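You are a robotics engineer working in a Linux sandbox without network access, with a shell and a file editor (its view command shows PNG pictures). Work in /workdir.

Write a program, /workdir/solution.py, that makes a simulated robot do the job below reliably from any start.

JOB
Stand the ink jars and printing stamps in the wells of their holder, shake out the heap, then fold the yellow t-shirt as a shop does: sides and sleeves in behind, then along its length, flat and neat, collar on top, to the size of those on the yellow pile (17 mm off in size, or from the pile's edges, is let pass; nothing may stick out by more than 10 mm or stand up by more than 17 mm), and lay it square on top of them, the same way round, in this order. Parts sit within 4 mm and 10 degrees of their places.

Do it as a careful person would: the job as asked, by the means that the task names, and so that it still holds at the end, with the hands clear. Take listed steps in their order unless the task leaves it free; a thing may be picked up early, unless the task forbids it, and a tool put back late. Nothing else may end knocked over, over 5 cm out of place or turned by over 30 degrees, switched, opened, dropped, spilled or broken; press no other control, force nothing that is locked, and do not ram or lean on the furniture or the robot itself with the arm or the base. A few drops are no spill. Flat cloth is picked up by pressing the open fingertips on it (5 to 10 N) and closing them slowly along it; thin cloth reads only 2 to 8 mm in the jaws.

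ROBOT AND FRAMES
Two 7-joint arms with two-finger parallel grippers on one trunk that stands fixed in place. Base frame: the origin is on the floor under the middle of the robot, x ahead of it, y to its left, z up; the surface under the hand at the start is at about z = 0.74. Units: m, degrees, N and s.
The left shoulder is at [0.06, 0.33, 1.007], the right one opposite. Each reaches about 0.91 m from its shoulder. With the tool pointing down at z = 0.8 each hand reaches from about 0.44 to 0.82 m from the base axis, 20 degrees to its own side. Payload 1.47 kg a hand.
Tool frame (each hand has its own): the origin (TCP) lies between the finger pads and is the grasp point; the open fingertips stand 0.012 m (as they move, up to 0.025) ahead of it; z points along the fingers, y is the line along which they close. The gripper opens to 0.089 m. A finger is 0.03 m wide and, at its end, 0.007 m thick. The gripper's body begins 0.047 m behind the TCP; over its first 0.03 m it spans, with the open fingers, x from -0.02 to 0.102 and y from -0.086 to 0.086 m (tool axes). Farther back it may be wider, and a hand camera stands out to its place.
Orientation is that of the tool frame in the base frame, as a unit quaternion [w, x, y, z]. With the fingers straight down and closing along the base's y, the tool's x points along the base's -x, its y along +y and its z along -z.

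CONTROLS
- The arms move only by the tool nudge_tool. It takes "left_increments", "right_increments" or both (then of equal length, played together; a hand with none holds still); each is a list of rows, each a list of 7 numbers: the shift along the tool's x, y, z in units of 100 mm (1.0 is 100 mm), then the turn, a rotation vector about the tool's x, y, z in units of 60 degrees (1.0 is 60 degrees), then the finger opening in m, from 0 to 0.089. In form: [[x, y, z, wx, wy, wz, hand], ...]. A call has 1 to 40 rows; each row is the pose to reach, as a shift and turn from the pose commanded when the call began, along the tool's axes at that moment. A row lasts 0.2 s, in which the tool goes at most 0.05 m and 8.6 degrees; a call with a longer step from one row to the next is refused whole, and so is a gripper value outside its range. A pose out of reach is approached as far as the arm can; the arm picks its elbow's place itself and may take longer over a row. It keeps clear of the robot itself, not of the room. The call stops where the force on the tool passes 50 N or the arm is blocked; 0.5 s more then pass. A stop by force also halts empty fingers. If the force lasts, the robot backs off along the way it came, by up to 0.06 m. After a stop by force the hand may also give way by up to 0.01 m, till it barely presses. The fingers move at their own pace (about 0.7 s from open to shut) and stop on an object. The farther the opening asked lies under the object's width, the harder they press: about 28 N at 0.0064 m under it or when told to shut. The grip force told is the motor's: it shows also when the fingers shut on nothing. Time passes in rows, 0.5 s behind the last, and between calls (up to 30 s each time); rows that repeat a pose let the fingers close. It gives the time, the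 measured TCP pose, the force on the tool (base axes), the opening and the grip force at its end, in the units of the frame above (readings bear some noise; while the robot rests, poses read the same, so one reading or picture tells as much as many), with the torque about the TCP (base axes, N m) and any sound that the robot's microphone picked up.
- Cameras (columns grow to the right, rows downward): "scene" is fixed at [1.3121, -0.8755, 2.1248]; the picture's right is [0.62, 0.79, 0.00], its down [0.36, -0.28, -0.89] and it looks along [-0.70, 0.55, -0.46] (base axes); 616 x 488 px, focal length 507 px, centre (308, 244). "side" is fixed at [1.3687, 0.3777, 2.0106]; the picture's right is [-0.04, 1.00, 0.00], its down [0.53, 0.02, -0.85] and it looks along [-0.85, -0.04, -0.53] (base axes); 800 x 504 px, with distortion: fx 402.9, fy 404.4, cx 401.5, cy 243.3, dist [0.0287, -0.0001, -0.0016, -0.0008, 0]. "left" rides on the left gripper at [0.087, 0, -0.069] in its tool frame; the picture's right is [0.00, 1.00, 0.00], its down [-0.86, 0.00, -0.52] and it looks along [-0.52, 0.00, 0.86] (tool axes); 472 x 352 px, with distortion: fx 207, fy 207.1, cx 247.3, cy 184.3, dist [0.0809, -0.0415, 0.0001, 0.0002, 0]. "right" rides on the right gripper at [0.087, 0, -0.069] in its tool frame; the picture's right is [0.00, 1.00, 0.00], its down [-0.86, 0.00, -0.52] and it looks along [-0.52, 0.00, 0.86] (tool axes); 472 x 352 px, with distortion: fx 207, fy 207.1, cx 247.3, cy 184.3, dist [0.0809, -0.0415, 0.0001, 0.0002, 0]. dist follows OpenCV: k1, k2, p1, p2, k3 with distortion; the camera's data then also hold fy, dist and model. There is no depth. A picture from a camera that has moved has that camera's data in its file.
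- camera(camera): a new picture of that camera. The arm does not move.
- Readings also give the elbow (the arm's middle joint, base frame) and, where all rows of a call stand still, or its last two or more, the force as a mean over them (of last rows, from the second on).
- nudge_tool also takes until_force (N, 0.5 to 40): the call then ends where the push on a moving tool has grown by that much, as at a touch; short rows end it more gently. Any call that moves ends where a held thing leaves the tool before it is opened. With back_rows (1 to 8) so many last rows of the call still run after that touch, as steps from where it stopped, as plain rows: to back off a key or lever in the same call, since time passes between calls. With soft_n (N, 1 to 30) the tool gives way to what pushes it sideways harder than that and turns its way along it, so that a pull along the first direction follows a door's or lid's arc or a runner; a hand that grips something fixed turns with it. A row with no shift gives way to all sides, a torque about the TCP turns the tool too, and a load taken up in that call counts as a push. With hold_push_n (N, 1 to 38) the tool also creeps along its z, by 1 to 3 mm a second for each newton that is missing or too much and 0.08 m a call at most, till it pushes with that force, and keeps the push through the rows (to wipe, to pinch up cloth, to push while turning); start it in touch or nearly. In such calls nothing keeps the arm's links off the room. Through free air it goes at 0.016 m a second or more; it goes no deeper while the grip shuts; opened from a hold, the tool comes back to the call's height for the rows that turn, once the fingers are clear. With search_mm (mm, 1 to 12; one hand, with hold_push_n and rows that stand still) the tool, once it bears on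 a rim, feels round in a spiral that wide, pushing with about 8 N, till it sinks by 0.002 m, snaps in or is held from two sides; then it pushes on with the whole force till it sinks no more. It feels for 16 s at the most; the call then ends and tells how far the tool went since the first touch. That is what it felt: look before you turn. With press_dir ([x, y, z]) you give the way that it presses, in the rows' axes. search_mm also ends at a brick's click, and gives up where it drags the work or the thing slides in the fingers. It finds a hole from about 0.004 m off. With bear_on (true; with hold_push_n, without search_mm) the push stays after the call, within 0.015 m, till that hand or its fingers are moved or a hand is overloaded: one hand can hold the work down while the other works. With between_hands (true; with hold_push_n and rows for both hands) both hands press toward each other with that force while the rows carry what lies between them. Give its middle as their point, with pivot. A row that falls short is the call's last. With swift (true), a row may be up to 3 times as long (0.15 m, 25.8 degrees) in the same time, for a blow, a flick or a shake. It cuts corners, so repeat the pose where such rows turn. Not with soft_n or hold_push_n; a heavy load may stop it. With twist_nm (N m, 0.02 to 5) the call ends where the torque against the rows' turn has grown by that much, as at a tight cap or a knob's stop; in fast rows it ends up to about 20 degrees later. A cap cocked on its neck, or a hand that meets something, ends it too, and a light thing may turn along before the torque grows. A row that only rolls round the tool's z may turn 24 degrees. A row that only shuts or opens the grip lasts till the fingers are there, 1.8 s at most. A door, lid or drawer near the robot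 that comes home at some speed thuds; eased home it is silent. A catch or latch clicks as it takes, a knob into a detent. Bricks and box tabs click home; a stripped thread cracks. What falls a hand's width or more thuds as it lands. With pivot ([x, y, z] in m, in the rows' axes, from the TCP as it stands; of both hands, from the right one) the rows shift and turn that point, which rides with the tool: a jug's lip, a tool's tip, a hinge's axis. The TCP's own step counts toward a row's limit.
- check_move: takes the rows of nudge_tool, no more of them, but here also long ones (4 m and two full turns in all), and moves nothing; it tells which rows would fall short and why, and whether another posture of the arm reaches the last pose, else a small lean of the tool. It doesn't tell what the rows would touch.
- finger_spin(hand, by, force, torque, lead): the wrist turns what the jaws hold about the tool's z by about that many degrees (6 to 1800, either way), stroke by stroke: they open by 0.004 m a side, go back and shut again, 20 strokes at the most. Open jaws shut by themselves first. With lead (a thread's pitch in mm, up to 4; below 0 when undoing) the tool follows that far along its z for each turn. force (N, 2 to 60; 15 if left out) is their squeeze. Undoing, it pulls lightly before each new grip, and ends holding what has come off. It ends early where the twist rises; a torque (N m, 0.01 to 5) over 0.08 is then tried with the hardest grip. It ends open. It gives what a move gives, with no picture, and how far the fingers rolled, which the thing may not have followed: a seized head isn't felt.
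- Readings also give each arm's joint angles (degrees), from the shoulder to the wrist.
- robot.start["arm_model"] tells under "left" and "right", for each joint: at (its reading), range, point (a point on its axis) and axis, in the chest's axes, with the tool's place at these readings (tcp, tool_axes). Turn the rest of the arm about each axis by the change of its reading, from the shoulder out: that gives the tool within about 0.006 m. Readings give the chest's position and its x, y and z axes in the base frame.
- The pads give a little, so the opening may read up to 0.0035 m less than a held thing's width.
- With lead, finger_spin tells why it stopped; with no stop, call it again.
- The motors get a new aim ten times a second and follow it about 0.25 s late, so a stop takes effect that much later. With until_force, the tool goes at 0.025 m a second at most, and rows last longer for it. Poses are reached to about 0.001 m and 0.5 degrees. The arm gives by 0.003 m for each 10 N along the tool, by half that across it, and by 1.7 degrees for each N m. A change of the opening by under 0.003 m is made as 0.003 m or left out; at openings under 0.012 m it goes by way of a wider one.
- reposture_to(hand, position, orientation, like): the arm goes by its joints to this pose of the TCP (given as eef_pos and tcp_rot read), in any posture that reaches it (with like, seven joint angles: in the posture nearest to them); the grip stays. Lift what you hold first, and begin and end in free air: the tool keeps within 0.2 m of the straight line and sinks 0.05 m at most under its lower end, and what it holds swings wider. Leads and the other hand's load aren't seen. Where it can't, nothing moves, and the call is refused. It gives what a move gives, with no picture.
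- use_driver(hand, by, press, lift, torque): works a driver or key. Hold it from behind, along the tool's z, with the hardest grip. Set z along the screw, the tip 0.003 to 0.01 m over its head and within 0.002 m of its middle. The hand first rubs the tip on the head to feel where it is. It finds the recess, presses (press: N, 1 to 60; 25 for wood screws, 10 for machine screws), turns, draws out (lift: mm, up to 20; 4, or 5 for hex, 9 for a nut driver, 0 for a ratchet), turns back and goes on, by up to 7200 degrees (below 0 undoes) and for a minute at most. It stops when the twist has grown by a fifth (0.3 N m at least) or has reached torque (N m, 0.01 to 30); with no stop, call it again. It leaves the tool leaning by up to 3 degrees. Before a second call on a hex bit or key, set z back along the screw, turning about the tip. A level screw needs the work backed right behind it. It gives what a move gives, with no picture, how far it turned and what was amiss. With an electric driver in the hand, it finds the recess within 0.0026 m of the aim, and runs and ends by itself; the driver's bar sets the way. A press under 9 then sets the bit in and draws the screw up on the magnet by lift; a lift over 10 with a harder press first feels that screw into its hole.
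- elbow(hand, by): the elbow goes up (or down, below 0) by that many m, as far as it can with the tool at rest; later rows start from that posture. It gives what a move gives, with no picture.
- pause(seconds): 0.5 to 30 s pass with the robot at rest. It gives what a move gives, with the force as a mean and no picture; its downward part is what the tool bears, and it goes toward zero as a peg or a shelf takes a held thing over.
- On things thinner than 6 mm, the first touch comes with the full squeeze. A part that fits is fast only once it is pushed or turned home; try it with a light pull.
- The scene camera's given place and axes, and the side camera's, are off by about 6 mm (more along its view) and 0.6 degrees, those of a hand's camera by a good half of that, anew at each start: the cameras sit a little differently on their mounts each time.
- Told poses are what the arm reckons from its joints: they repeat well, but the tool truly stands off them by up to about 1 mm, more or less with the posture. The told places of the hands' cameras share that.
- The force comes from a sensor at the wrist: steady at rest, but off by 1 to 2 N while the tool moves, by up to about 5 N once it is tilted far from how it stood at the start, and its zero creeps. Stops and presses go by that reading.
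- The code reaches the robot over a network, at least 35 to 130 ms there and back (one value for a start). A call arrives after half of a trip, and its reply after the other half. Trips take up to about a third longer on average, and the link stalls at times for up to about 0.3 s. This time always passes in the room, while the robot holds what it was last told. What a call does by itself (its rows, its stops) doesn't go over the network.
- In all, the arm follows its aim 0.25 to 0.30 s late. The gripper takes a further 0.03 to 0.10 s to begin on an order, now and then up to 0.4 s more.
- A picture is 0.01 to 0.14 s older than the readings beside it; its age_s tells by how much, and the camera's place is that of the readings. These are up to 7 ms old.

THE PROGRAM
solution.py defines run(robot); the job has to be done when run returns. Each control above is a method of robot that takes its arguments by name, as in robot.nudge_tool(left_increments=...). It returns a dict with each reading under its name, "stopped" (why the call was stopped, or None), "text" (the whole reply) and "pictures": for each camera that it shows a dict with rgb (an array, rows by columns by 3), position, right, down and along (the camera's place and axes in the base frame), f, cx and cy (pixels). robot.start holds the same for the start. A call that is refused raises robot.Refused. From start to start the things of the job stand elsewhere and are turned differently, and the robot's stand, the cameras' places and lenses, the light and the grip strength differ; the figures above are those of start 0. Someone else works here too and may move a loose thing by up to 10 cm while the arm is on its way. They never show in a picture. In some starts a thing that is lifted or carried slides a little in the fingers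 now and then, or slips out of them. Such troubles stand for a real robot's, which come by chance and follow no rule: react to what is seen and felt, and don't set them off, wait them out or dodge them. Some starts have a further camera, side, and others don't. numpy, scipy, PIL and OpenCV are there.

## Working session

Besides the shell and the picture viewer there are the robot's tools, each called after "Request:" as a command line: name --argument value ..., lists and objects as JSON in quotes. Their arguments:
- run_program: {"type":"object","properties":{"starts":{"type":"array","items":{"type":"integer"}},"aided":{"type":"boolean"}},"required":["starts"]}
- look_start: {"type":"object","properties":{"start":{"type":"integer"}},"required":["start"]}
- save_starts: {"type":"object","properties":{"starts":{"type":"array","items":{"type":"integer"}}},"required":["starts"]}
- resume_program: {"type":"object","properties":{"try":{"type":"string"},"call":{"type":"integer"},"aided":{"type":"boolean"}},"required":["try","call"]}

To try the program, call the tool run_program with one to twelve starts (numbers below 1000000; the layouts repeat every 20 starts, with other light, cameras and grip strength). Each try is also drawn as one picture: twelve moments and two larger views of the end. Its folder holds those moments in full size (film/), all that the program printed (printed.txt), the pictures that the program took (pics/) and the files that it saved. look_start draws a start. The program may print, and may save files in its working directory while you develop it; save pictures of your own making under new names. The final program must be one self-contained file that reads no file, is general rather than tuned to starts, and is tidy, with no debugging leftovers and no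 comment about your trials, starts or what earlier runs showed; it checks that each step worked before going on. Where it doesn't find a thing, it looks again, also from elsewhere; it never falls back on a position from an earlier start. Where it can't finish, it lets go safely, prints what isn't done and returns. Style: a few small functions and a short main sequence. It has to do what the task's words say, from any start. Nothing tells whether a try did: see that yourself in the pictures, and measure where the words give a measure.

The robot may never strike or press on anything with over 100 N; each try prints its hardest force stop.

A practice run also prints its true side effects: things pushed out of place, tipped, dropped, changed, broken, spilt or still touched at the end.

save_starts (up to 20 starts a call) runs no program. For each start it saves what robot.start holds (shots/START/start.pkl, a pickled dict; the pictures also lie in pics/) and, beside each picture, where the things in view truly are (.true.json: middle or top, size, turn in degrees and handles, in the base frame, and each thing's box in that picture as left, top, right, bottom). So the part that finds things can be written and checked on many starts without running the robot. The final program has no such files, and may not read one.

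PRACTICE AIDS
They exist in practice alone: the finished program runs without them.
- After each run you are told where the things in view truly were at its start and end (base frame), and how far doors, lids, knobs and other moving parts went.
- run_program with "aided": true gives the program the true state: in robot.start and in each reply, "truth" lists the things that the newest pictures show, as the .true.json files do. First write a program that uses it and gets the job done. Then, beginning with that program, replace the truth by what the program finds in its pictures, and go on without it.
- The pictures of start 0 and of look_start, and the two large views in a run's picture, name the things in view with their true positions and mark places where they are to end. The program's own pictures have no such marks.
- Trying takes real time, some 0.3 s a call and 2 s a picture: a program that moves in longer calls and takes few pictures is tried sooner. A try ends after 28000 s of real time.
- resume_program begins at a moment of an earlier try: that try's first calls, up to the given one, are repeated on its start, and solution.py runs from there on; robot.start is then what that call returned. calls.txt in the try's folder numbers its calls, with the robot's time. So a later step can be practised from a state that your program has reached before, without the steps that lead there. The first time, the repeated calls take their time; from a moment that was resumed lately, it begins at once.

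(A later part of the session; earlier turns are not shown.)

```bash
cd /workdir/dev; cat f3_parts.py
```

```text
# ---------------------------------------------------------------- jars and stamps

WELLS = {"jar": (-0.1157, -0.0543, 0.0072), "stamp": (0.0662, 0.12)}
HOLDER = np.vstack([box(-0.1487, 0.04, 0.0328, 0.769), box(0.04, 0.149, 0.0328, 0.762), *(ring(v, 0.023, 0.769) for v in WELLS["jar"]),
                    *(box(v - 0.0212, v + 0.0212, 0.0212, 0.762) for v in WELLS["stamp"])])
OUTLINE = {"jar": ring(0, 0.0228, 0.8), "stamp": np.vstack([box(-0.0205, 0.0205, 0.0205, 0.761), ring(0, 0.0115, 0.784, 24)])}
TURNS = {"jar": [0], "stamp": range(0, 90, 6)}
GRIP_WIDTH = {"jar": 0.045, "stamp": 0.0236}
GRIP_HEIGHT = {"jar": 0.783, "stamp": 0.771}
RIM = {"jar": 0.023, "stamp": 0.017}
WELL = {"jar": ring(0, 0.023, 0.769), "stamp": box(-0.0212, 0.0212, 0.0212, 0.762)}
TOP = {"jar": ring(0, 0.0228, 0.81), "stamp": ring(0, 0.0115, 0.788, 24)}
LYING = {"jar": np.vstack([box(-0.03, 0.03, 0.0225, 0.775), [(v, u, 0.788, 0) for v in (-0.007, 0.011, 0.018) for u in np.linspace(-0.012, 0.012, 9)]]),
         "stamp": np.vstack([box(-0.006, 0.006, 0.0205, 0.784), [row for row in ring(0.02, 0.0115, 0.762, 24) if row[0] > 0.016]])}
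FREE_SPOT = np.array([0.66, 0.0])
HELD_STAMP = np.array([row for z, back in ((0.75, 0.02), (0.763, 0.003)) for row in box(-0.0205, 0.0205, 0.0205, z) if row[0] > back])


def look_left(arms, xy, yaw):
    arms.go("left", at(xy - 0.063 * ray(yaw), 0.93), yaw, 15 * ray(yaw), shoulder=0)
    return arms.picture("left")


def holder_in(picture, guess, free_height=False):
    """The holder's frame near a guess, and by how much it seems too high."""
    fits = search(picture, HOLDER, guess.origin, 0.28, guess.course + np.arange(-24, 25, 3), 4)
    frame, score = max(fits, key=lambda fit: fit[1] - np.linalg.norm(fit[0].origin - guess.origin))
    if score < 0.22:
        raise Trouble("the holder is not to be seen")
    return refine(picture, HOLDER, frame, free_height)


def find_holder(arms):
    for xy in np.array([(0.45, 0.18), (0.6, 0.18), (0.35, 0.05)]):
        (frame, score), = search(look_left(arms, xy, 90), HOLDER, xy, 0.3, range(-180, 180, 4))
        if score > 0.44:
            return frame
    raise Trouble("the holder is not to be seen")


def calibrate(arms, holder):
    """Sees the holder from opposite sides, which tells where it truly is, and so how each hand's camera sits."""
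    def correct(hand, seen, raised):
        arms.camera_shift[hand] += arms.tcp(hand)[1].inv().apply(at(holder.origin - seen.origin, -raised))

    (first, _), (second, raised) = (holder_in(look_left(arms, holder.origin, yaw), holder, True) for yaw in (90, -90))
    holder = Frame((first.origin + second.origin) / 2, first.course)
    correct("left", second, raised)
    arms.park("left")
    yaw = outward("right", holder.origin)
    arms.go("right", at(holder.origin - 0.1 * ray(yaw), 1.06), yaw, 40 * ray(yaw), shoulder=0)
    correct("right", *holder_in(arms.picture("right"), holder, True))
    arms.park("right")
    return holder


def blue_shares(picture, frame, rows, z):
    """How much of each of these rows of the frame is blue."""
    view = colours(picture, frame.xy(*np.meshgrid(np.linspace(-0.013, 0.013, 14), rows)), z)
    return (view[..., 2] > 1.25 * view[..., 1]).mean(1)


def looks_upright(picture, kind, frame):
    """Jars have blue lids; stamps have a wooden knob that is redder than their block, and hide their blue rubber."""
    blue = blue_shares(picture, frame, np.linspace(-0.013, 0.013, 14), 0.807 if kind == "jar" else 0.775).mean()
    if kind == "jar":
        return blue > 0.93
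    knob = colour(picture, frame.origin, 0.78)
    block = np.median([colour(picture, frame.xy(u, v), 0.76, 0.002) for u in (-0.015, 0.015) for v in (-0.015, 0.015)], 0)
    return blue < 0.03 and knob[0] > 1.4 * knob[2] and knob[1] > 0.9 * block[1] and knob[0] / knob[2] > block[0] / block[2]


def looks_lying(picture, kind, frame):
    """From its foot to its top, a jar shows blue, white and blue; a stamp shows a blue strip and then only wood."""
    blue = blue_shares(picture, frame, np.arange(-0.03, 0.031, 0.002), 0.784)
    if kind == "jar":
        return min(blue[3:9].mean(), blue[24:28].mean()) > 0.6 and blue[14:19].mean() < 0.35
    return blue[8:14].max() > 0.7 and max(blue[0], blue[17:].max()) < 0.2


def is_filled(picture, holder, kind, v):
    if kind == "jar":
        return looks_upright(picture, kind, Frame(holder.xy(0, v), 0))
    rim = np.median([colour(picture, holder.xy(u, v), 0.762, 0.002) for u in (-0.027, 0.027)], 0)
    return colour(picture, holder.xy(0, v), 0.786)[1] > 0.96 * rim[1]


def lying_parts(picture, kind, centre, half):
    fits = [fit for first in range(0, 360, 90) for fit in search(picture, LYING[kind], centre, half, range(first, first + 90, 9), 6)]
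    return [frame for frame, score in sorted(fits, key=lambda fit: -fit[1]) if score > 0.38 and looks_lying(picture, kind, frame)]


def is_apart(frame, places):
    return all(np.linalg.norm(frame.origin - place) > 0.032 for place in places)


def loose_parts(picture, holder, kind):
    """The parts that stand on the board beside the holder."""
    parts, lying = [], [frame.origin for frame in lying_parts(picture, kind, holder.xy(-0.058, 0), 0.2)]
    for frame, score in search(picture, OUTLINE[kind], holder.xy(-0.058, 0), 0.22, TURNS[kind], 9):
        u, v = holder.uv(frame.origin)
        if score > 0.34 and -0.14 < u < -0.05 and abs(v) < 0.16 and is_apart(frame, lying) and looks_upright(picture, kind, frame):
            parts.append(refine(picture, OUTLINE[kind], frame)[0])
    return parts


def stray_part(picture, holder, kind, centre, half, known):
    """A part that is none of the known ones: its frame and whether it lies on its side, or None."""
    for frame in lying_parts(picture, kind, centre, half):
        return frame, True
    for frame, score in search(picture, TOP[kind], centre, half, [0], 9) + search(picture, OUTLINE[kind], centre, half, TURNS[kind], 9):
        u, v = holder.uv(frame.origin)
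        likely = -0.14 < u < 0.05 and abs(v) < 0.155 or np.linalg.norm(frame.origin - FREE_SPOT) < 0.06
        clear = score > 0.47 or colour(picture, frame.origin, 0.788)[0] > 1.45 * colour(picture, frame.origin, 0.77, 0.04)[0]
        if score > 0.3 and is_apart(frame, known) and looks_upright(picture, kind, frame) and (kind == "jar" or likely and clear):
            return frame, False


def free_yaw(xy, course, reach, others):
    """The yaw nearest to the course at which the fingers, that far apart, stay clear of the other parts."""
    def room(yaw):
        fingers = Frame(xy, yaw).xy(np.repeat([-reach, reach], 3), np.tile([-0.015, 0, 0.015], 2))
        return min([0.03] + [np.linalg.norm(fingers - other, axis=1).min() for other in others])

    return max(course + np.array([0, 20, -20, 45, -45, 70, -70, 90]), key=room)


def see_well(arms, kind, well, yaw):
    """Sees the well from the very place where the hand is going to fill it."""
    arms.go("left", at(well.origin, 0.87), yaw)
    arms.move(dict(left=dict(tip=at(well.origin, 0.825), grip=OPEN)))
    seen = refine(arms.picture("left"), WELL[kind], well)[0]
    arms.move(arms.rise(0.865))
    return Frame(seen.origin, well.course)


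def take_part(arms, kind, part, yaw):
    arms.go("left", at(part.origin, 0.87), yaw)
    arms.move(dict(left=dict(tip=at(part.origin, 0.815), grip=GRIP_WIDTH[kind] + 0.024)))
    if arms.move(dict(left=dict(tip=at(part.origin, GRIP_HEIGHT[kind]))), until_force=6):
        raise Trouble(f"the fingers met something beside the {kind}")
    arms.move(dict(left=dict(grip=0)), {})
    if abs(arms.gap("left") - GRIP_WIDTH[kind]) > 0.004:
        raise Trouble(f"the {kind} is not in the fingers")


def aim_stamp(arms, well):
    """Sees how the stamp sits in the fingers: the hand's place and yaw that put it right over the well."""
    tip, yaw = (arms.pose("left")[key] for key in ("tip", "yaw"))
    guess = Frame(tip[:2], yaw + wrap(well.course - yaw, 90))
    seen = refine(arms.picture("left"), HELD_STAMP + [0, 0, tip[2] - GRIP_HEIGHT["stamp"], 0], guess)[0]
    return tip[:2] + well.origin - seen.origin, yaw + guess.course - seen.course


def lower_into(arms, kind, place, yaw):
    """Feels for the way past the rim, going where the rim pushes, and lowers the held part to the floor of the well."""
    rim, floor = GRIP_HEIGHT[kind] + RIM[kind], GRIP_HEIGHT[kind] + 0.006
    if arms.move(dict(left=dict(tip=at(place, rim + 0.005), yaw=yaw)), until_force=5):
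        return False
    for attempt in range(6):
        arms.move(dict(left=dict(tip=at(place, rim + 0.005)), rows=2), {}, step=0.02)
        rest = arms.force("left")
        arms.move(dict(left=dict(tip=at(place, rim - 0.002)), rows=3))
        push = arms.force("left") - rest
        if push[2] < 2.5:
            arms.move(dict(left=dict(tip=at(place, floor - 0.002))), until_force=5)
            if arms.pose("left")["tip"][2] < floor + 0.0035:
                return True
        place = place + (0.001 * unit(push[:2]) if np.linalg.norm(push[:2]) > 0.7 else 0.0006 * (attempt + 2) * ray(137 * attempt))
    return False


def seat(arms, kind, part, well, others):
    """Puts a part in its well, or back where it stood if it does not go in. Tells whether it went in."""
    yaw = nearest_yaw("left", part.origin, free_yaw(part.origin, well.course, GRIP_WIDTH[kind] / 2 + 0.02, others), 180)
    turned = yaw + (wrap(well.course - yaw, 180) if kind == "jar" else wrap(well.course - part.course, 90))
    well = see_well(arms, kind, well, turned)
    take_part(arms, kind, part, yaw)
    path = np.linspace(part.origin, well.origin, 20)
    low = GRIP_HEIGHT[kind]
    high = low + (0.08 if any(np.linalg.norm(path - other, axis=1).min() < 0.05 for other in others) else RIM[kind] + 0.022)
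    arms.move(dict(left=dict(tip=at(part.origin, high))), dict(left=dict(tip=at(well.origin, high), yaw=turned)),
              dict(left=dict(tip=at(well.origin, low + RIM[kind] + 0.022))), step=0.03)
    if lower_into(arms, kind, *(aim_stamp(arms, well) if kind == "stamp" else (well.origin, turned))):
        return True
    arms.move(dict(left=dict(tip=at(well.origin, high))), dict(left=dict(tip=at(part.origin, high), yaw=yaw)), step=0.03)
    arms.move(dict(left=dict(tip=at(part.origin, low - 0.002))), until_force=5)
    return False


def open_and_rise(arms):
    arms.move(dict(left=dict(grip=min(OPEN, arms.gap("left") + 0.016)), rows=3), arms.rise(0.88))


def shift_part(arms, tip, yaw, grip, goal, turned, lean=(0, 0)):
    """Takes a part as low as the fingers get, and sets it down elsewhere by touch."""
    arms.go("left", at(tip, 0.88), yaw)
    arms.move(dict(left=dict(tip=at(tip, 0.835), grip=grip)))
    arms.move(dict(left=dict(tip=tip)), until_force=5)
    arms.move(dict(left=dict(tip=arms.pose("left")["tip"] + [0, 0, 0.002])), dict(left=dict(grip=0)), {})
    if not 0.015 < arms.gap("left") < grip - 0.01:
        raise Trouble("the part is not in the fingers")
    arms.move(arms.rise(0.85), dict(left=dict(tip=at(goal, 0.85), yaw=turned)), dict(left=dict(tip=at(goal, 0.82), lean=lean)), step=0.03)
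    arms.move(dict(left=dict(tip=at(goal, TABLE + 0.005))), until_force=4)


def find_stray(arms, holder, kind, known):
    """Looks around for a part that has slipped, and then from right above it."""
    for xy, yaw in ((holder.xy(-0.03, 0), 90), (FREE_SPOT, 0), (holder.xy(-0.08, 0), -90), (holder.xy(-0.2, 0), 0)):
        stray = stray_part(look_left(arms, xy, yaw), holder, kind, xy, 0.2, known)
        stray = stray and stray_part(look_left(arms, stray[0].origin, yaw), holder, kind, stray[0].origin, 0.06, known)
        if stray:
            return kind, *stray


def fetch_stray(arms, holder, known, kind, part, lying):
    """Takes a part one step towards standing on the board again: turned so that it can be gripped, then stood up, then brought back."""
    endwise = abs(holder.uv(part.origin)[0]) < 0.085 and abs(wrap(part.course - holder.course, 180)) < 35
    if not lying:
        spot = max(holder.xy(np.full(12, -0.1), np.linspace(-0.11, 0.11, 12)), key=lambda xy: np.linalg.norm(xy - np.array([FREE_SPOT, *known]), axis=1).min())
        yaw = nearest_yaw("left", part.origin, free_yaw(part.origin, holder.course + 90, GRIP_WIDTH[kind] / 2 + 0.02, known), 180)
        shift_part(arms, at(part.origin, GRIP_HEIGHT[kind]), yaw, GRIP_WIDTH[kind] + 0.03, spot, yaw)
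    elif endwise or abs(wrap(part.course - outward("left", part.origin))) > 135:
        yaw = nearest_yaw("left", part.origin, part.course + 90 * endwise, 180)
        shift_part(arms, at(part.origin, 0.751), yaw, 0.085, FREE_SPOT, yaw - wrap(part.course))
    else:
        shift_part(arms, at(part.origin, 0.751), nearest_yaw("left", part.origin, part.course), 0.07, FREE_SPOT, 0, (72, 0))


def survey(picture, holder, seated):
    """The wells that look filled, the loose parts paired with empty wells, the places of known parts and the kinds that lack one."""
    filled = {(kind, v) for kind in WELLS for v in WELLS[kind] if is_filled(picture, holder, kind, v)}
    loose = [(kind, part) for kind in WELLS for part in loose_parts(picture, holder, kind)]
    jobs = [(kind, part, v) for kind, part in loose for v in WELLS[kind] if (kind, v) not in filled]
    known = [(kind, part.origin) for kind, part in loose] + [(kind, holder.xy(0, v)) for kind, v in seated & filled]
    missing = [kind for kind in WELLS if sum(other == kind for other, xy in known) < len(WELLS[kind])]
    return filled, sorted(jobs, key=lambda job: np.linalg.norm(job[1].origin - holder.xy(0, job[2]))), [xy for kind, xy in known], missing


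def seat_parts(arms, holder):
    """Fills one well after the other, looking anew before each. A part that has slipped, or would not be taken, is first stood afresh."""
    seated, tried = set(), []
    for attempt in range(24):
        picture = look_left(arms, holder.xy(-0.058, 0), -90 if attempt > 6 and attempt % 3 == 1 else 90)
        holder = holder_in(picture, holder)[0]
        filled, jobs, known, missing = survey(picture, holder, seated)
        stray = next(filter(None, (find_stray(arms, holder, kind, known) for kind in missing)), None)
        if len(filled) == sum(map(len, WELLS.values())) and not stray:
            return
        if jobs and not stray and not is_apart(jobs[0][1], tried):
            stray, tried = (*jobs[0][:2], False), []
        with suppress(Trouble):
            if stray and not (jobs and attempt % 5 == 4):
                fetch_stray(arms, holder, known, *stray)
            elif jobs:
                kind, part, v = jobs[0]
                seated, tried = seated & filled, [part.origin]
                if seat(arms, kind, part, Frame(holder.xy(0, v), holder.course), [xy for xy in known if xy is not part.origin]):
                    seated.add((kind, v))
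        open_and_rise(arms)
    raise Trouble("a well of the holder is still empty")
```

```bash
cd /workdir/dev; cat f4_cloth.py f5_shirt.py
```

```text
# ---------------------------------------------------------------- handling cloth

LEFTWARD = np.array([-0.5, 1])


def look(arms, xy, height):
    """A picture from above, by the right hand's camera."""
    arms.move(arms.rise(0.88), dict(right=dict(grip=OPEN)))
    arms.park("left")
    arms.go("right", at(np.subtract(xy, [0.04, 0]), height), 0, (25, 0), shoulder=-20)
    return arms.picture("right")


def see_yellow(arms, xy, height, z=TABLE + 0.005):
    """A picture and the yellow patch in it that is nearest to a place. Looks again from elsewhere if there is none."""
    for shift in ([0, 0], [0, 0.15], [0, -0.15]):
        picture = look(arms, np.add(xy, shift), height)
        patches = [patch for patch in yellow_patches(picture, z) if np.linalg.norm(patch.centre - xy) < 0.28]
        if patches:
            return picture, min(patches, key=lambda patch: np.linalg.norm(patch.centre - xy))
    raise Trouble("the yellow cloth is not to be seen")


def share_out(grips):
    """Gives each of two grips (place, direction) to the hand on its side."""
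    return dict(zip(HANDS, sorted(grips, key=lambda grip: -grip[0] @ LEFTWARD)))


def across(frame):
    """The direction from the right hand to the left when they stand side by side in the frame."""
    return frame.left * np.sign(frame.left @ LEFTWARD)


def turn_to(frame, left, right):
    """By how much two hands have to turn about their middle to stand side by side in the frame, without crossing."""
    return wrap(heading(across(frame)) - 100) - wrap(heading(left - right) - 100)


def pinch(arms, grips, span, meet=0.0, turn=0.0, base=TABLE, leans=None, yaw=None):
    """Presses the open fingertips on the cloth and closes them slowly along it.

    grips: hand -> (place of one fingertip, direction to the other); they meet that share of the span from the first.
    turn: by how much the hands are going to turn afterwards."""
    leans = {hand: (leans or {}).get(hand, (0, 0)) for hand in grips}

    def over(z):
        return {hand: dict(tip=at(place + out * span / 2, z), lean=leans[hand], grip=span) for hand, (place, out) in grips.items()}

    for hand, (place, out) in reversed(grips.items()):
        arms.go(hand, over(0.88)[hand]["tip"], nearest_yaw(hand, place, heading(out) + 90 + turn / 2, 180) - turn / 2 if yaw is None else yaw, leans[hand])
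    arms.move(over(base + 0.04))
    rest = {hand: arms.force(hand)[2] for hand in grips}
    arms.move(over(base + 0.002), step=0.012)
    for _ in range(8):
        missing = {hand: 7 - arms.force(hand)[2] + rest[hand] for hand in grips}
        if max(map(abs, missing.values())) < 2:
            break
        arms.move({hand: dict(tip=arms.pose(hand)["tip"] - [0, 0, 0.00045 * missing[hand]]) for hand in grips})
    tips = {hand: arms.pose(hand)["tip"] for hand in grips}

    def closed(gap, grip):
        return {hand: dict(tip=tips[hand] + at(out * (span - gap) * (meet - 0.5), 0), grip=grip) for hand, (place, out) in grips.items()}

    arms.move({**closed(0.013, 0.013), "rows": int((span - 0.013) / 0.006)}, closed(0.005, 0), {})
    check_hold(arms)


def check_hold(arms, least=0.001):
    if any(arms.grip[hand] == 0 and arms.gap(hand) < least for hand in HANDS):
        raise Trouble("a hand holds too little cloth")


def let_go(arms, ways, sweep):
    """Opens, and brushes the pinched edges flat. ways: hand -> the direction in which its edge is to fall."""
    tips = {hand: arms.pose(hand)["tip"] for hand in ways}

    def leg(shift, lift, grip=0.03):
        return {hand: dict(tip=tips[hand] + at(way * shift, lift), grip=grip) for hand, way in ways.items()}

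    arms.move({**leg(0.011, 0), "rows": 2}, {**leg(0.011 + sweep, 0.001), "step": 0.015}, leg(0.012 + sweep, 0.035), {**leg(0.012 + sweep, 0.045, 0.065), "rows": 2})
    arms.move(arms.rise(0.88))


def put_down(arms):
    """Lowers whatever the hands still hold, lets it go and draws back."""
    for hand in HANDS:
        tip = arms.pose(hand)["tip"]
        if arms.grip[hand] == 0 and arms.gap(hand) > 0.001 and tip[2] > TABLE + 0.1:
            with suppress(Trouble):
                arms.move({hand: dict(tip=at(tip, TABLE + 0.1))})
    for leg in ({hand: dict(grip=min(OPEN, arms.gap(hand) + 0.03)) for hand in HANDS}, arms.rise(0.88)):
        with suppress(Trouble):
            arms.move(leg, {"rows": 2})


def apart(arms):
    return float(np.linalg.norm(arms.pose("left")["tip"] - arms.pose("right")["tip"]))


def abreast(middle, line, width):
    """The leg that sets the hands side by side along a line. They lean apart when they are close, or high and one behind the other."""
    splay = np.clip((0.26 - width) * 120, 0, 14) * line + [0, 30 * line[0] ** 2 * (middle[2] - TABLE)]
    return {hand: dict(tip=middle + at(SIDE[hand] * line * width / 2, 0), lean=-SIDE[hand] * splay) for hand in HANDS}


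def pair(frame, v, z, width):
    return abreast(at(frame.xy(0, v), z), across(frame), width)


def lift(arms, frame, v, z, width):
    """Takes both hands up to their places in the frame, turning them about their middle."""
    poses = {hand: arms.pose(hand) for hand in HANDS}
    left, right = (poses[hand]["tip"] for hand in HANDS)
    start, goal, turn = (left + right) / 2, at(frame.xy(0, v), z), turn_to(frame, left, right)
    legs = []
    for share in np.linspace(0, 1, 13):
        middle = start + np.array([share, share, min(0.15 + 1.5 * share, 1)]) * (goal - start)
        leg = abreast(middle, ray(heading(left - right) + share * turn), apart(arms) + share * (width - apart(arms)))
        legs.append({hand: dict(leg[hand], yaw=poses[hand]["yaw"] + share * turn) for hand in HANDS})
    arms.move(*legs)
    check_hold(arms)


def lay(arms, frame, hang, width):
    """The cloth hangs that far from both hands: draws it out flat, until they are at the frame's origin."""
    arms.move(pair(frame, hang - 0.01, TABLE + hang + 0.02, width), {"rows": 3}, pair(frame, hang - 0.04, TABLE + hang - 0.04, width),
              pair(frame, 0.045, TABLE + 0.035, width), pair(frame, 0, TABLE + 0.009, width - 0.002), step=0.036)
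    check_hold(arms)


def draw_taut(arms, frame, v, z, widest):
    arms.move(pair(frame, v, z, widest), step=0.006, until_force=2.5)
    return apart(arms) - 0.003


def pull_out(arms, grip, frame, base=TABLE):
    """Lifts the cloth by one place with the right hand, so that it hangs free, and draws it out along the frame."""
    pinch(arms, dict(right=grip), 0.04, meet=0.5, base=base)
    path = [at(grip[0], 1.24), at(frame.xy(0, 0.1), 1.24), at(frame.xy(0, 0.1), 1.09), at(frame.xy(0, 0.4), TABLE + 0.04)]
    arms.move(*(dict(right=dict(tip=tip)) for tip in path))
    check_hold(arms)
    put_down(arms)

# ---------------------------------------------------------------- spreading the shirt
# The shirt's frame has its origin in the middle of the hem and runs towards the collar.

HEM, LENGTH, SLEEVES = 0.313, 0.425, 0.425
NEAR, FAR = Frame((0.27, -0.2), 0), Frame((0.62, -0.19), 180)
WORK = np.array([0.46, -0.2])


def find_hem(patch):
    """Fits the hem and the body's two sides to the outline: the shirt's frame, or None if they are not to be seen."""
    columns, rows = np.linspace(-0.45, 0.45, 16), np.linspace(0.02, 0.19, 10)

    def misfit(guess):
        frame, width = Frame(guess[:2], np.degrees(guess[2])), guess[3]
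        outline = np.vstack([frame.xy(columns * width, 0 * columns), frame.xy(0 * rows + width / 2, rows), frame.xy(0 * rows - width / 2, rows)])
        beyond = np.vstack([frame.xy(1.3 * columns * width, 0 * columns - 0.025), *(frame.xy(side * (width / 2 + 0.025) + 0 * rows, rows / 2) for side in (1, -1))])
        return np.concatenate([patch.distance(outline), np.minimum(patch.distance(beyond) - 0.015, 0), [0.5 * (width - HEM)]])

    hull = cv2.approxPolyDP(cv2.convexHull(patch.rim), 0.012, True)[:, 0].astype(float)
    fits = []
    for a, b in zip(hull, np.roll(hull, 1, 0)):
        course = heading(b - a) + 90
        course += 180 * (ray(course) @ (patch.centre - a) < 0)
        if np.linalg.norm(b - a) > 0.1:
            fits.append(least_squares(misfit, [*(a + b) / 2, np.radians(course), HEM], loss="soft_l1", f_scale=0.004, max_nfev=25).x)
    best = min(fits, key=lambda fit: np.abs(misfit(fit)).mean(), default=None)
    if best is not None and np.abs(misfit(best)).mean() < 0.004:
        return Frame(best[:2], np.degrees(best[2]) % 360)


def is_face_up(picture, frame):
    """The front has a print whose stem, a greyer line, runs up its middle."""
    u, v = np.meshgrid(np.arange(-0.026, 0.0261, CELL), np.arange(0.17, 0.25, CELL))
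    red, green, blue = cv2.GaussianBlur(colours(picture, frame.xy(u, v), TABLE + 0.007), (0, 0), 0.8).transpose(2, 0, 1)
    yellowness = cv2.blur((red - blue) / (red + green + blue + 1), (1, 17))[8:-8]
    return (1 - yellowness[:, 5:-5] / np.minimum(yellowness[:, :-10], yellowness[:, 10:]).clip(0.05)).max() > 0.042


def lies_open(patch, frame):
    """The collar and both sleeves lie outside the body."""
    u = frame.uv(patch.points)[0]
    return patch.ends(frame, [-0.07, 0, 0.07])[1].min() > LENGTH - 0.055 and min(u.max(), -u.min()) > HEM / 2 + 0.015


def loose_ends(patch, spanned=False):
    """The two places that lie farthest apart. If the cloth has just hung from these, the nearer of them and the place that hung lowest."""
    hull = cv2.convexHull(patch.rim)[:, 0].astype(float)
    distances = np.linalg.norm(hull[:, None] - hull[None], axis=2)
    a, b = np.unravel_index(distances.argmax(), distances.shape)
    depths = abs(Frame(hull[a], heading(hull[b] - hull[a])).uv(hull)[0])
    if spanned and depths.max() > 0.18:
        a, b = depths.argmax(), min(a, b, key=distances[depths.argmax()].__getitem__)
    return hull[[a, b]]


def end_grip(patch, end):
    """The grip that takes the cloth by that end."""
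    out = unit(end - patch.points[np.linalg.norm(patch.points - end, axis=1) < 0.04].mean(0))
    return end - 0.031 * out, out


def sleeve_ends(patch, frame):
    u, v = frame.uv(patch.rim.astype(float))
    return [frame.xy(u, v)[np.argmax(side * u + 0.3 * v)] for side in (1, -1)]


def shake_out(arms, patch, ends, frame):
    """Takes the cloth by two ends, shakes it and lays it out from the frame's origin. Tells how far it spanned."""
    grips = share_out([end_grip(patch, end) for end in ends])
    pinch(arms, grips, 0.04, meet=0.5, turn=turn_to(frame, grips["left"][0], grips["right"][0]))
    hang = 0.33
    lift(arms, frame, 0.17, TABLE + hang + 0.05, np.clip(apart(arms), 0.26, SLEEVES - 0.03))
    width = draw_taut(arms, frame, 0.17, TABLE + hang + 0.05, SLEEVES)
    arms.move(*(pair(frame, 0.17, TABLE + hang + z, width - 0.03) for z in (0.05, 0.13, 0.03, 0.13, 0.03)), step=0.12, swift=True)
    lay(arms, frame, hang, width)
    let_go(arms, {hand: SIDE[hand] * across(frame) for hand in HANDS}, 0.005)
    return width


def lay_by_hem(arms, patch, frame):
    """Hangs the shirt by its hem and lays it down the same side up. Tells whether both hands had both of its sheets."""
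    columns, bite = np.array([1, -1]) * (HEM / 2 - 0.023), 0.034
    grips = share_out([(place, -frame.along) for place in frame.xy(columns, patch.ends(frame, columns)[0].clip(-0.01, 0.02) + bite)])
    goal = Frame((0.67, -0.16), 190) if frame.left @ LEFTWARD < 0 else Frame((0.305, -0.115), -10)
    pinch(arms, grips, bite, turn=turn_to(goal, grips["left"][0], grips["right"][0]))
    width, hang = apart(arms), LENGTH - bite - 0.005
    lift(arms, goal, hang / 2, TABLE + hang + 0.05, width)
    lay(arms, goal, hang, width)
    firm = min(map(arms.gap, HANDS)) > 0.0025
    let_go(arms, {hand: -goal.along for hand in HANDS}, 0.025)
    return firm


def untangle(arms, patch):
    """Hangs the cloth by one end and lays it across the table, where both hands reach its ends."""
    pull_out(arms, end_grip(patch, max(loose_ends(patch), key=lambda end: end[1])), Frame((0.42, -0.02), -90))


def spread(arms, last):
    """Shakes the shirt out and gets it to lie flat and face up: its patch and frame. last: what happened to it last."""
    for _ in range(30):
        picture, patch = see_yellow(arms, WORK, 1.23)
        frame = find_hem(patch) if last not in ("heaped", "tangled") else None
        face_up = frame and is_face_up(picture, frame)
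        if face_up and last == "smoothed" and lies_open(patch, frame):
            return patch, frame
        try:
            if face_up or frame and last in ("turned over", "shaken"):
                last = "smoothed" if lay_by_hem(arms, patch, frame) else "laid"
            elif frame:
                shake_out(arms, patch, sleeve_ends(patch, frame), NEAR if frame.left @ LEFTWARD > 0 else FAR)
                last = "turned over"
            elif last == "tangled" or last in ("spanned", "shaken") and patch.area < 0.065:
                untangle(arms, patch)
                last = "heaped"
            else:
                patch = see_yellow(arms, patch.centre, 1.1)[1]
                last = "spanned" if shake_out(arms, patch, loose_ends(patch, last == "spanned"), NEAR) > SLEEVES - 0.04 else "shaken"
        except Trouble:
            put_down(arms)
            last = {"heaped": "missed", "tangled": "heaped", "missed": "tangled"}.get(last, "missed")
    raise Trouble("the shirt does not lie flat")


# ---------------------------------------------------------------- folding the sides
# The strip is made narrower at the shoulders than at the hem, since the sleeves' weight widens it there when it hangs.

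BENCH = Frame((0.27, -0.025), -6)
STRIP_WIDTHS, STRIP_SLACK = np.array([0.19, 0.18, 0.17]), np.array([0.017, 0.014, 0.012])
STROKE = [(0, 0.345, 0), (0.05, 0.31, 0.15), (0.135, 0.24, 0.35), (0.21, 0.198, 0.65), (0.27, 0.171, 1),
          (0.21, 0.171, 0.55), (0.162, 0.136, 0.12), (0.075, 0.05, 0), (0.032, 0.022, 0), (0.012, 0.014, 0)]
LINE, FARTHER, REBITE = (-0.07, -0.064), (0, -0.068), 0.03


def find_neck(patch, frame):
    """Where the middle of the neck lies across the frame: the notch between the two highest points of the outline."""
    columns, middles = np.arange(-0.12, 0.1201, CELL), np.arange(-0.04, 0.0401, CELL)
    top = gaussian_filter1d(patch.ends(frame, columns)[1].clip(0), 1.5)
    weights = (0.01, -0.5), (0.028, -0.5), (0.05, 2), (0.072, -1)
    return middles[sum(weight * np.interp(middles + side * offset, columns, top) for side in (1, -1) for offset, weight in weights).argmax()]


def fold_sides(arms, patch, frame, line, farther):
    """Hangs the shirt by the fold line of one side, which drops behind. Lays the other side down, and the body back over it.

    line: where the hands pinch, across the frame. farther: how much farther each swings out, which widens its end by half that."""
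    shoulder = patch.ends(frame, [line[1] - 0.015])[1, 0] - 0.02
    grips = dict(left=(frame.xy(line[0], 0.02), -frame.left), right=(frame.xy(line[1], shoulder), -frame.left))
    laid = Frame(BENCH.xy(-0.093, (0.02 + shoulder) / 2), BENCH.course + 90)
    pinch(arms, grips, 0.038, meet=0.3, turn=turn_to(laid, grips["left"][0], grips["right"][0]))
    check_hold(arms, 0.0026)
    lift(arms, laid, 0, TABLE + 0.37, apart(arms) - 0.012)
    width = draw_taut(arms, laid, 0, TABLE + 0.37, apart(arms) + 0.012)
    legs = [{hand: pair(laid, v + share * more, TABLE + z, width)[hand] for hand, more in zip(HANDS, farther)} for v, z, share in STROKE]
    STROKE_MOVE(arms, legs)
    check_hold(arms)
    let_go(arms, {hand: -laid.along for hand in HANDS}, 0)


def see_strip(arms):
    """The patch and frame of the shirt with its sides folded in."""
    patch, frame = see_yellow(arms, BENCH.xy(0, 0.21), 1.14, TABLE + 0.008)[1], BENCH
    for _ in range(2):
        v = frame.uv(patch.points)[1]
        rows = np.linspace(v.min(), v.max(), 44)[3:-6]
        slope, offset = theilslopes(patch.sides(frame, rows).mean(0), rows, method="joint")[:2]
        frame = Frame(frame.xy(offset, 0), frame.course + np.degrees(np.arctan(slope)))
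    return patch, Frame(frame.xy(0, np.median(patch.ends(frame, np.arange(-0.06, 0.06, 0.01))[0]) + 0.001), frame.course)


def measure_strip(patch, frame):
    """By how much the strip is too wide at the hem, in the middle and at the shoulders."""
    right, left = patch.sides(frame, np.linspace(0.015, 0.375, 37))
    if abs(frame.uv(patch.points)[1].max() - LENGTH) > 0.03 or max(-right.min(), left.max()) > 0.14:
        raise Trouble("the shirt is not folded to a strip")
    widths = left - right
    return np.array([widths[:5].mean(), widths[16:22].mean(), widths[-7:].max() - 0.002]) - STRIP_WIDTHS


def make_strip(arms, last):
    """Spreads the shirt and folds its sides in, once more from the folded edge if the widths are not right: the strip's patch."""
    for attempt in range(5):
        patch, frame = spread(arms, "tangled" if attempt else last)
        line, farther = np.add(LINE, [0, find_neck(patch, frame) / 2]), np.array(FARTHER)
        try:
            for _ in range(2):
                fold_sides(arms, patch, frame, line, farther)
                patch, frame = see_strip(arms)
                excess = measure_strip(patch, frame)
                if all(abs(excess) < STRIP_SLACK + 0.002 * attempt) and not FORCE("refold"):
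                    return patch
                line, farther = patch.sides(frame, [0.02, 0.37])[0] + REBITE, farther - (1.5 * (excess[::2] + 0.006)).clip(-0.03, 0.03)
        except Trouble:
            put_down(arms)
    raise Trouble("the sides of the shirt are not folded in")
```

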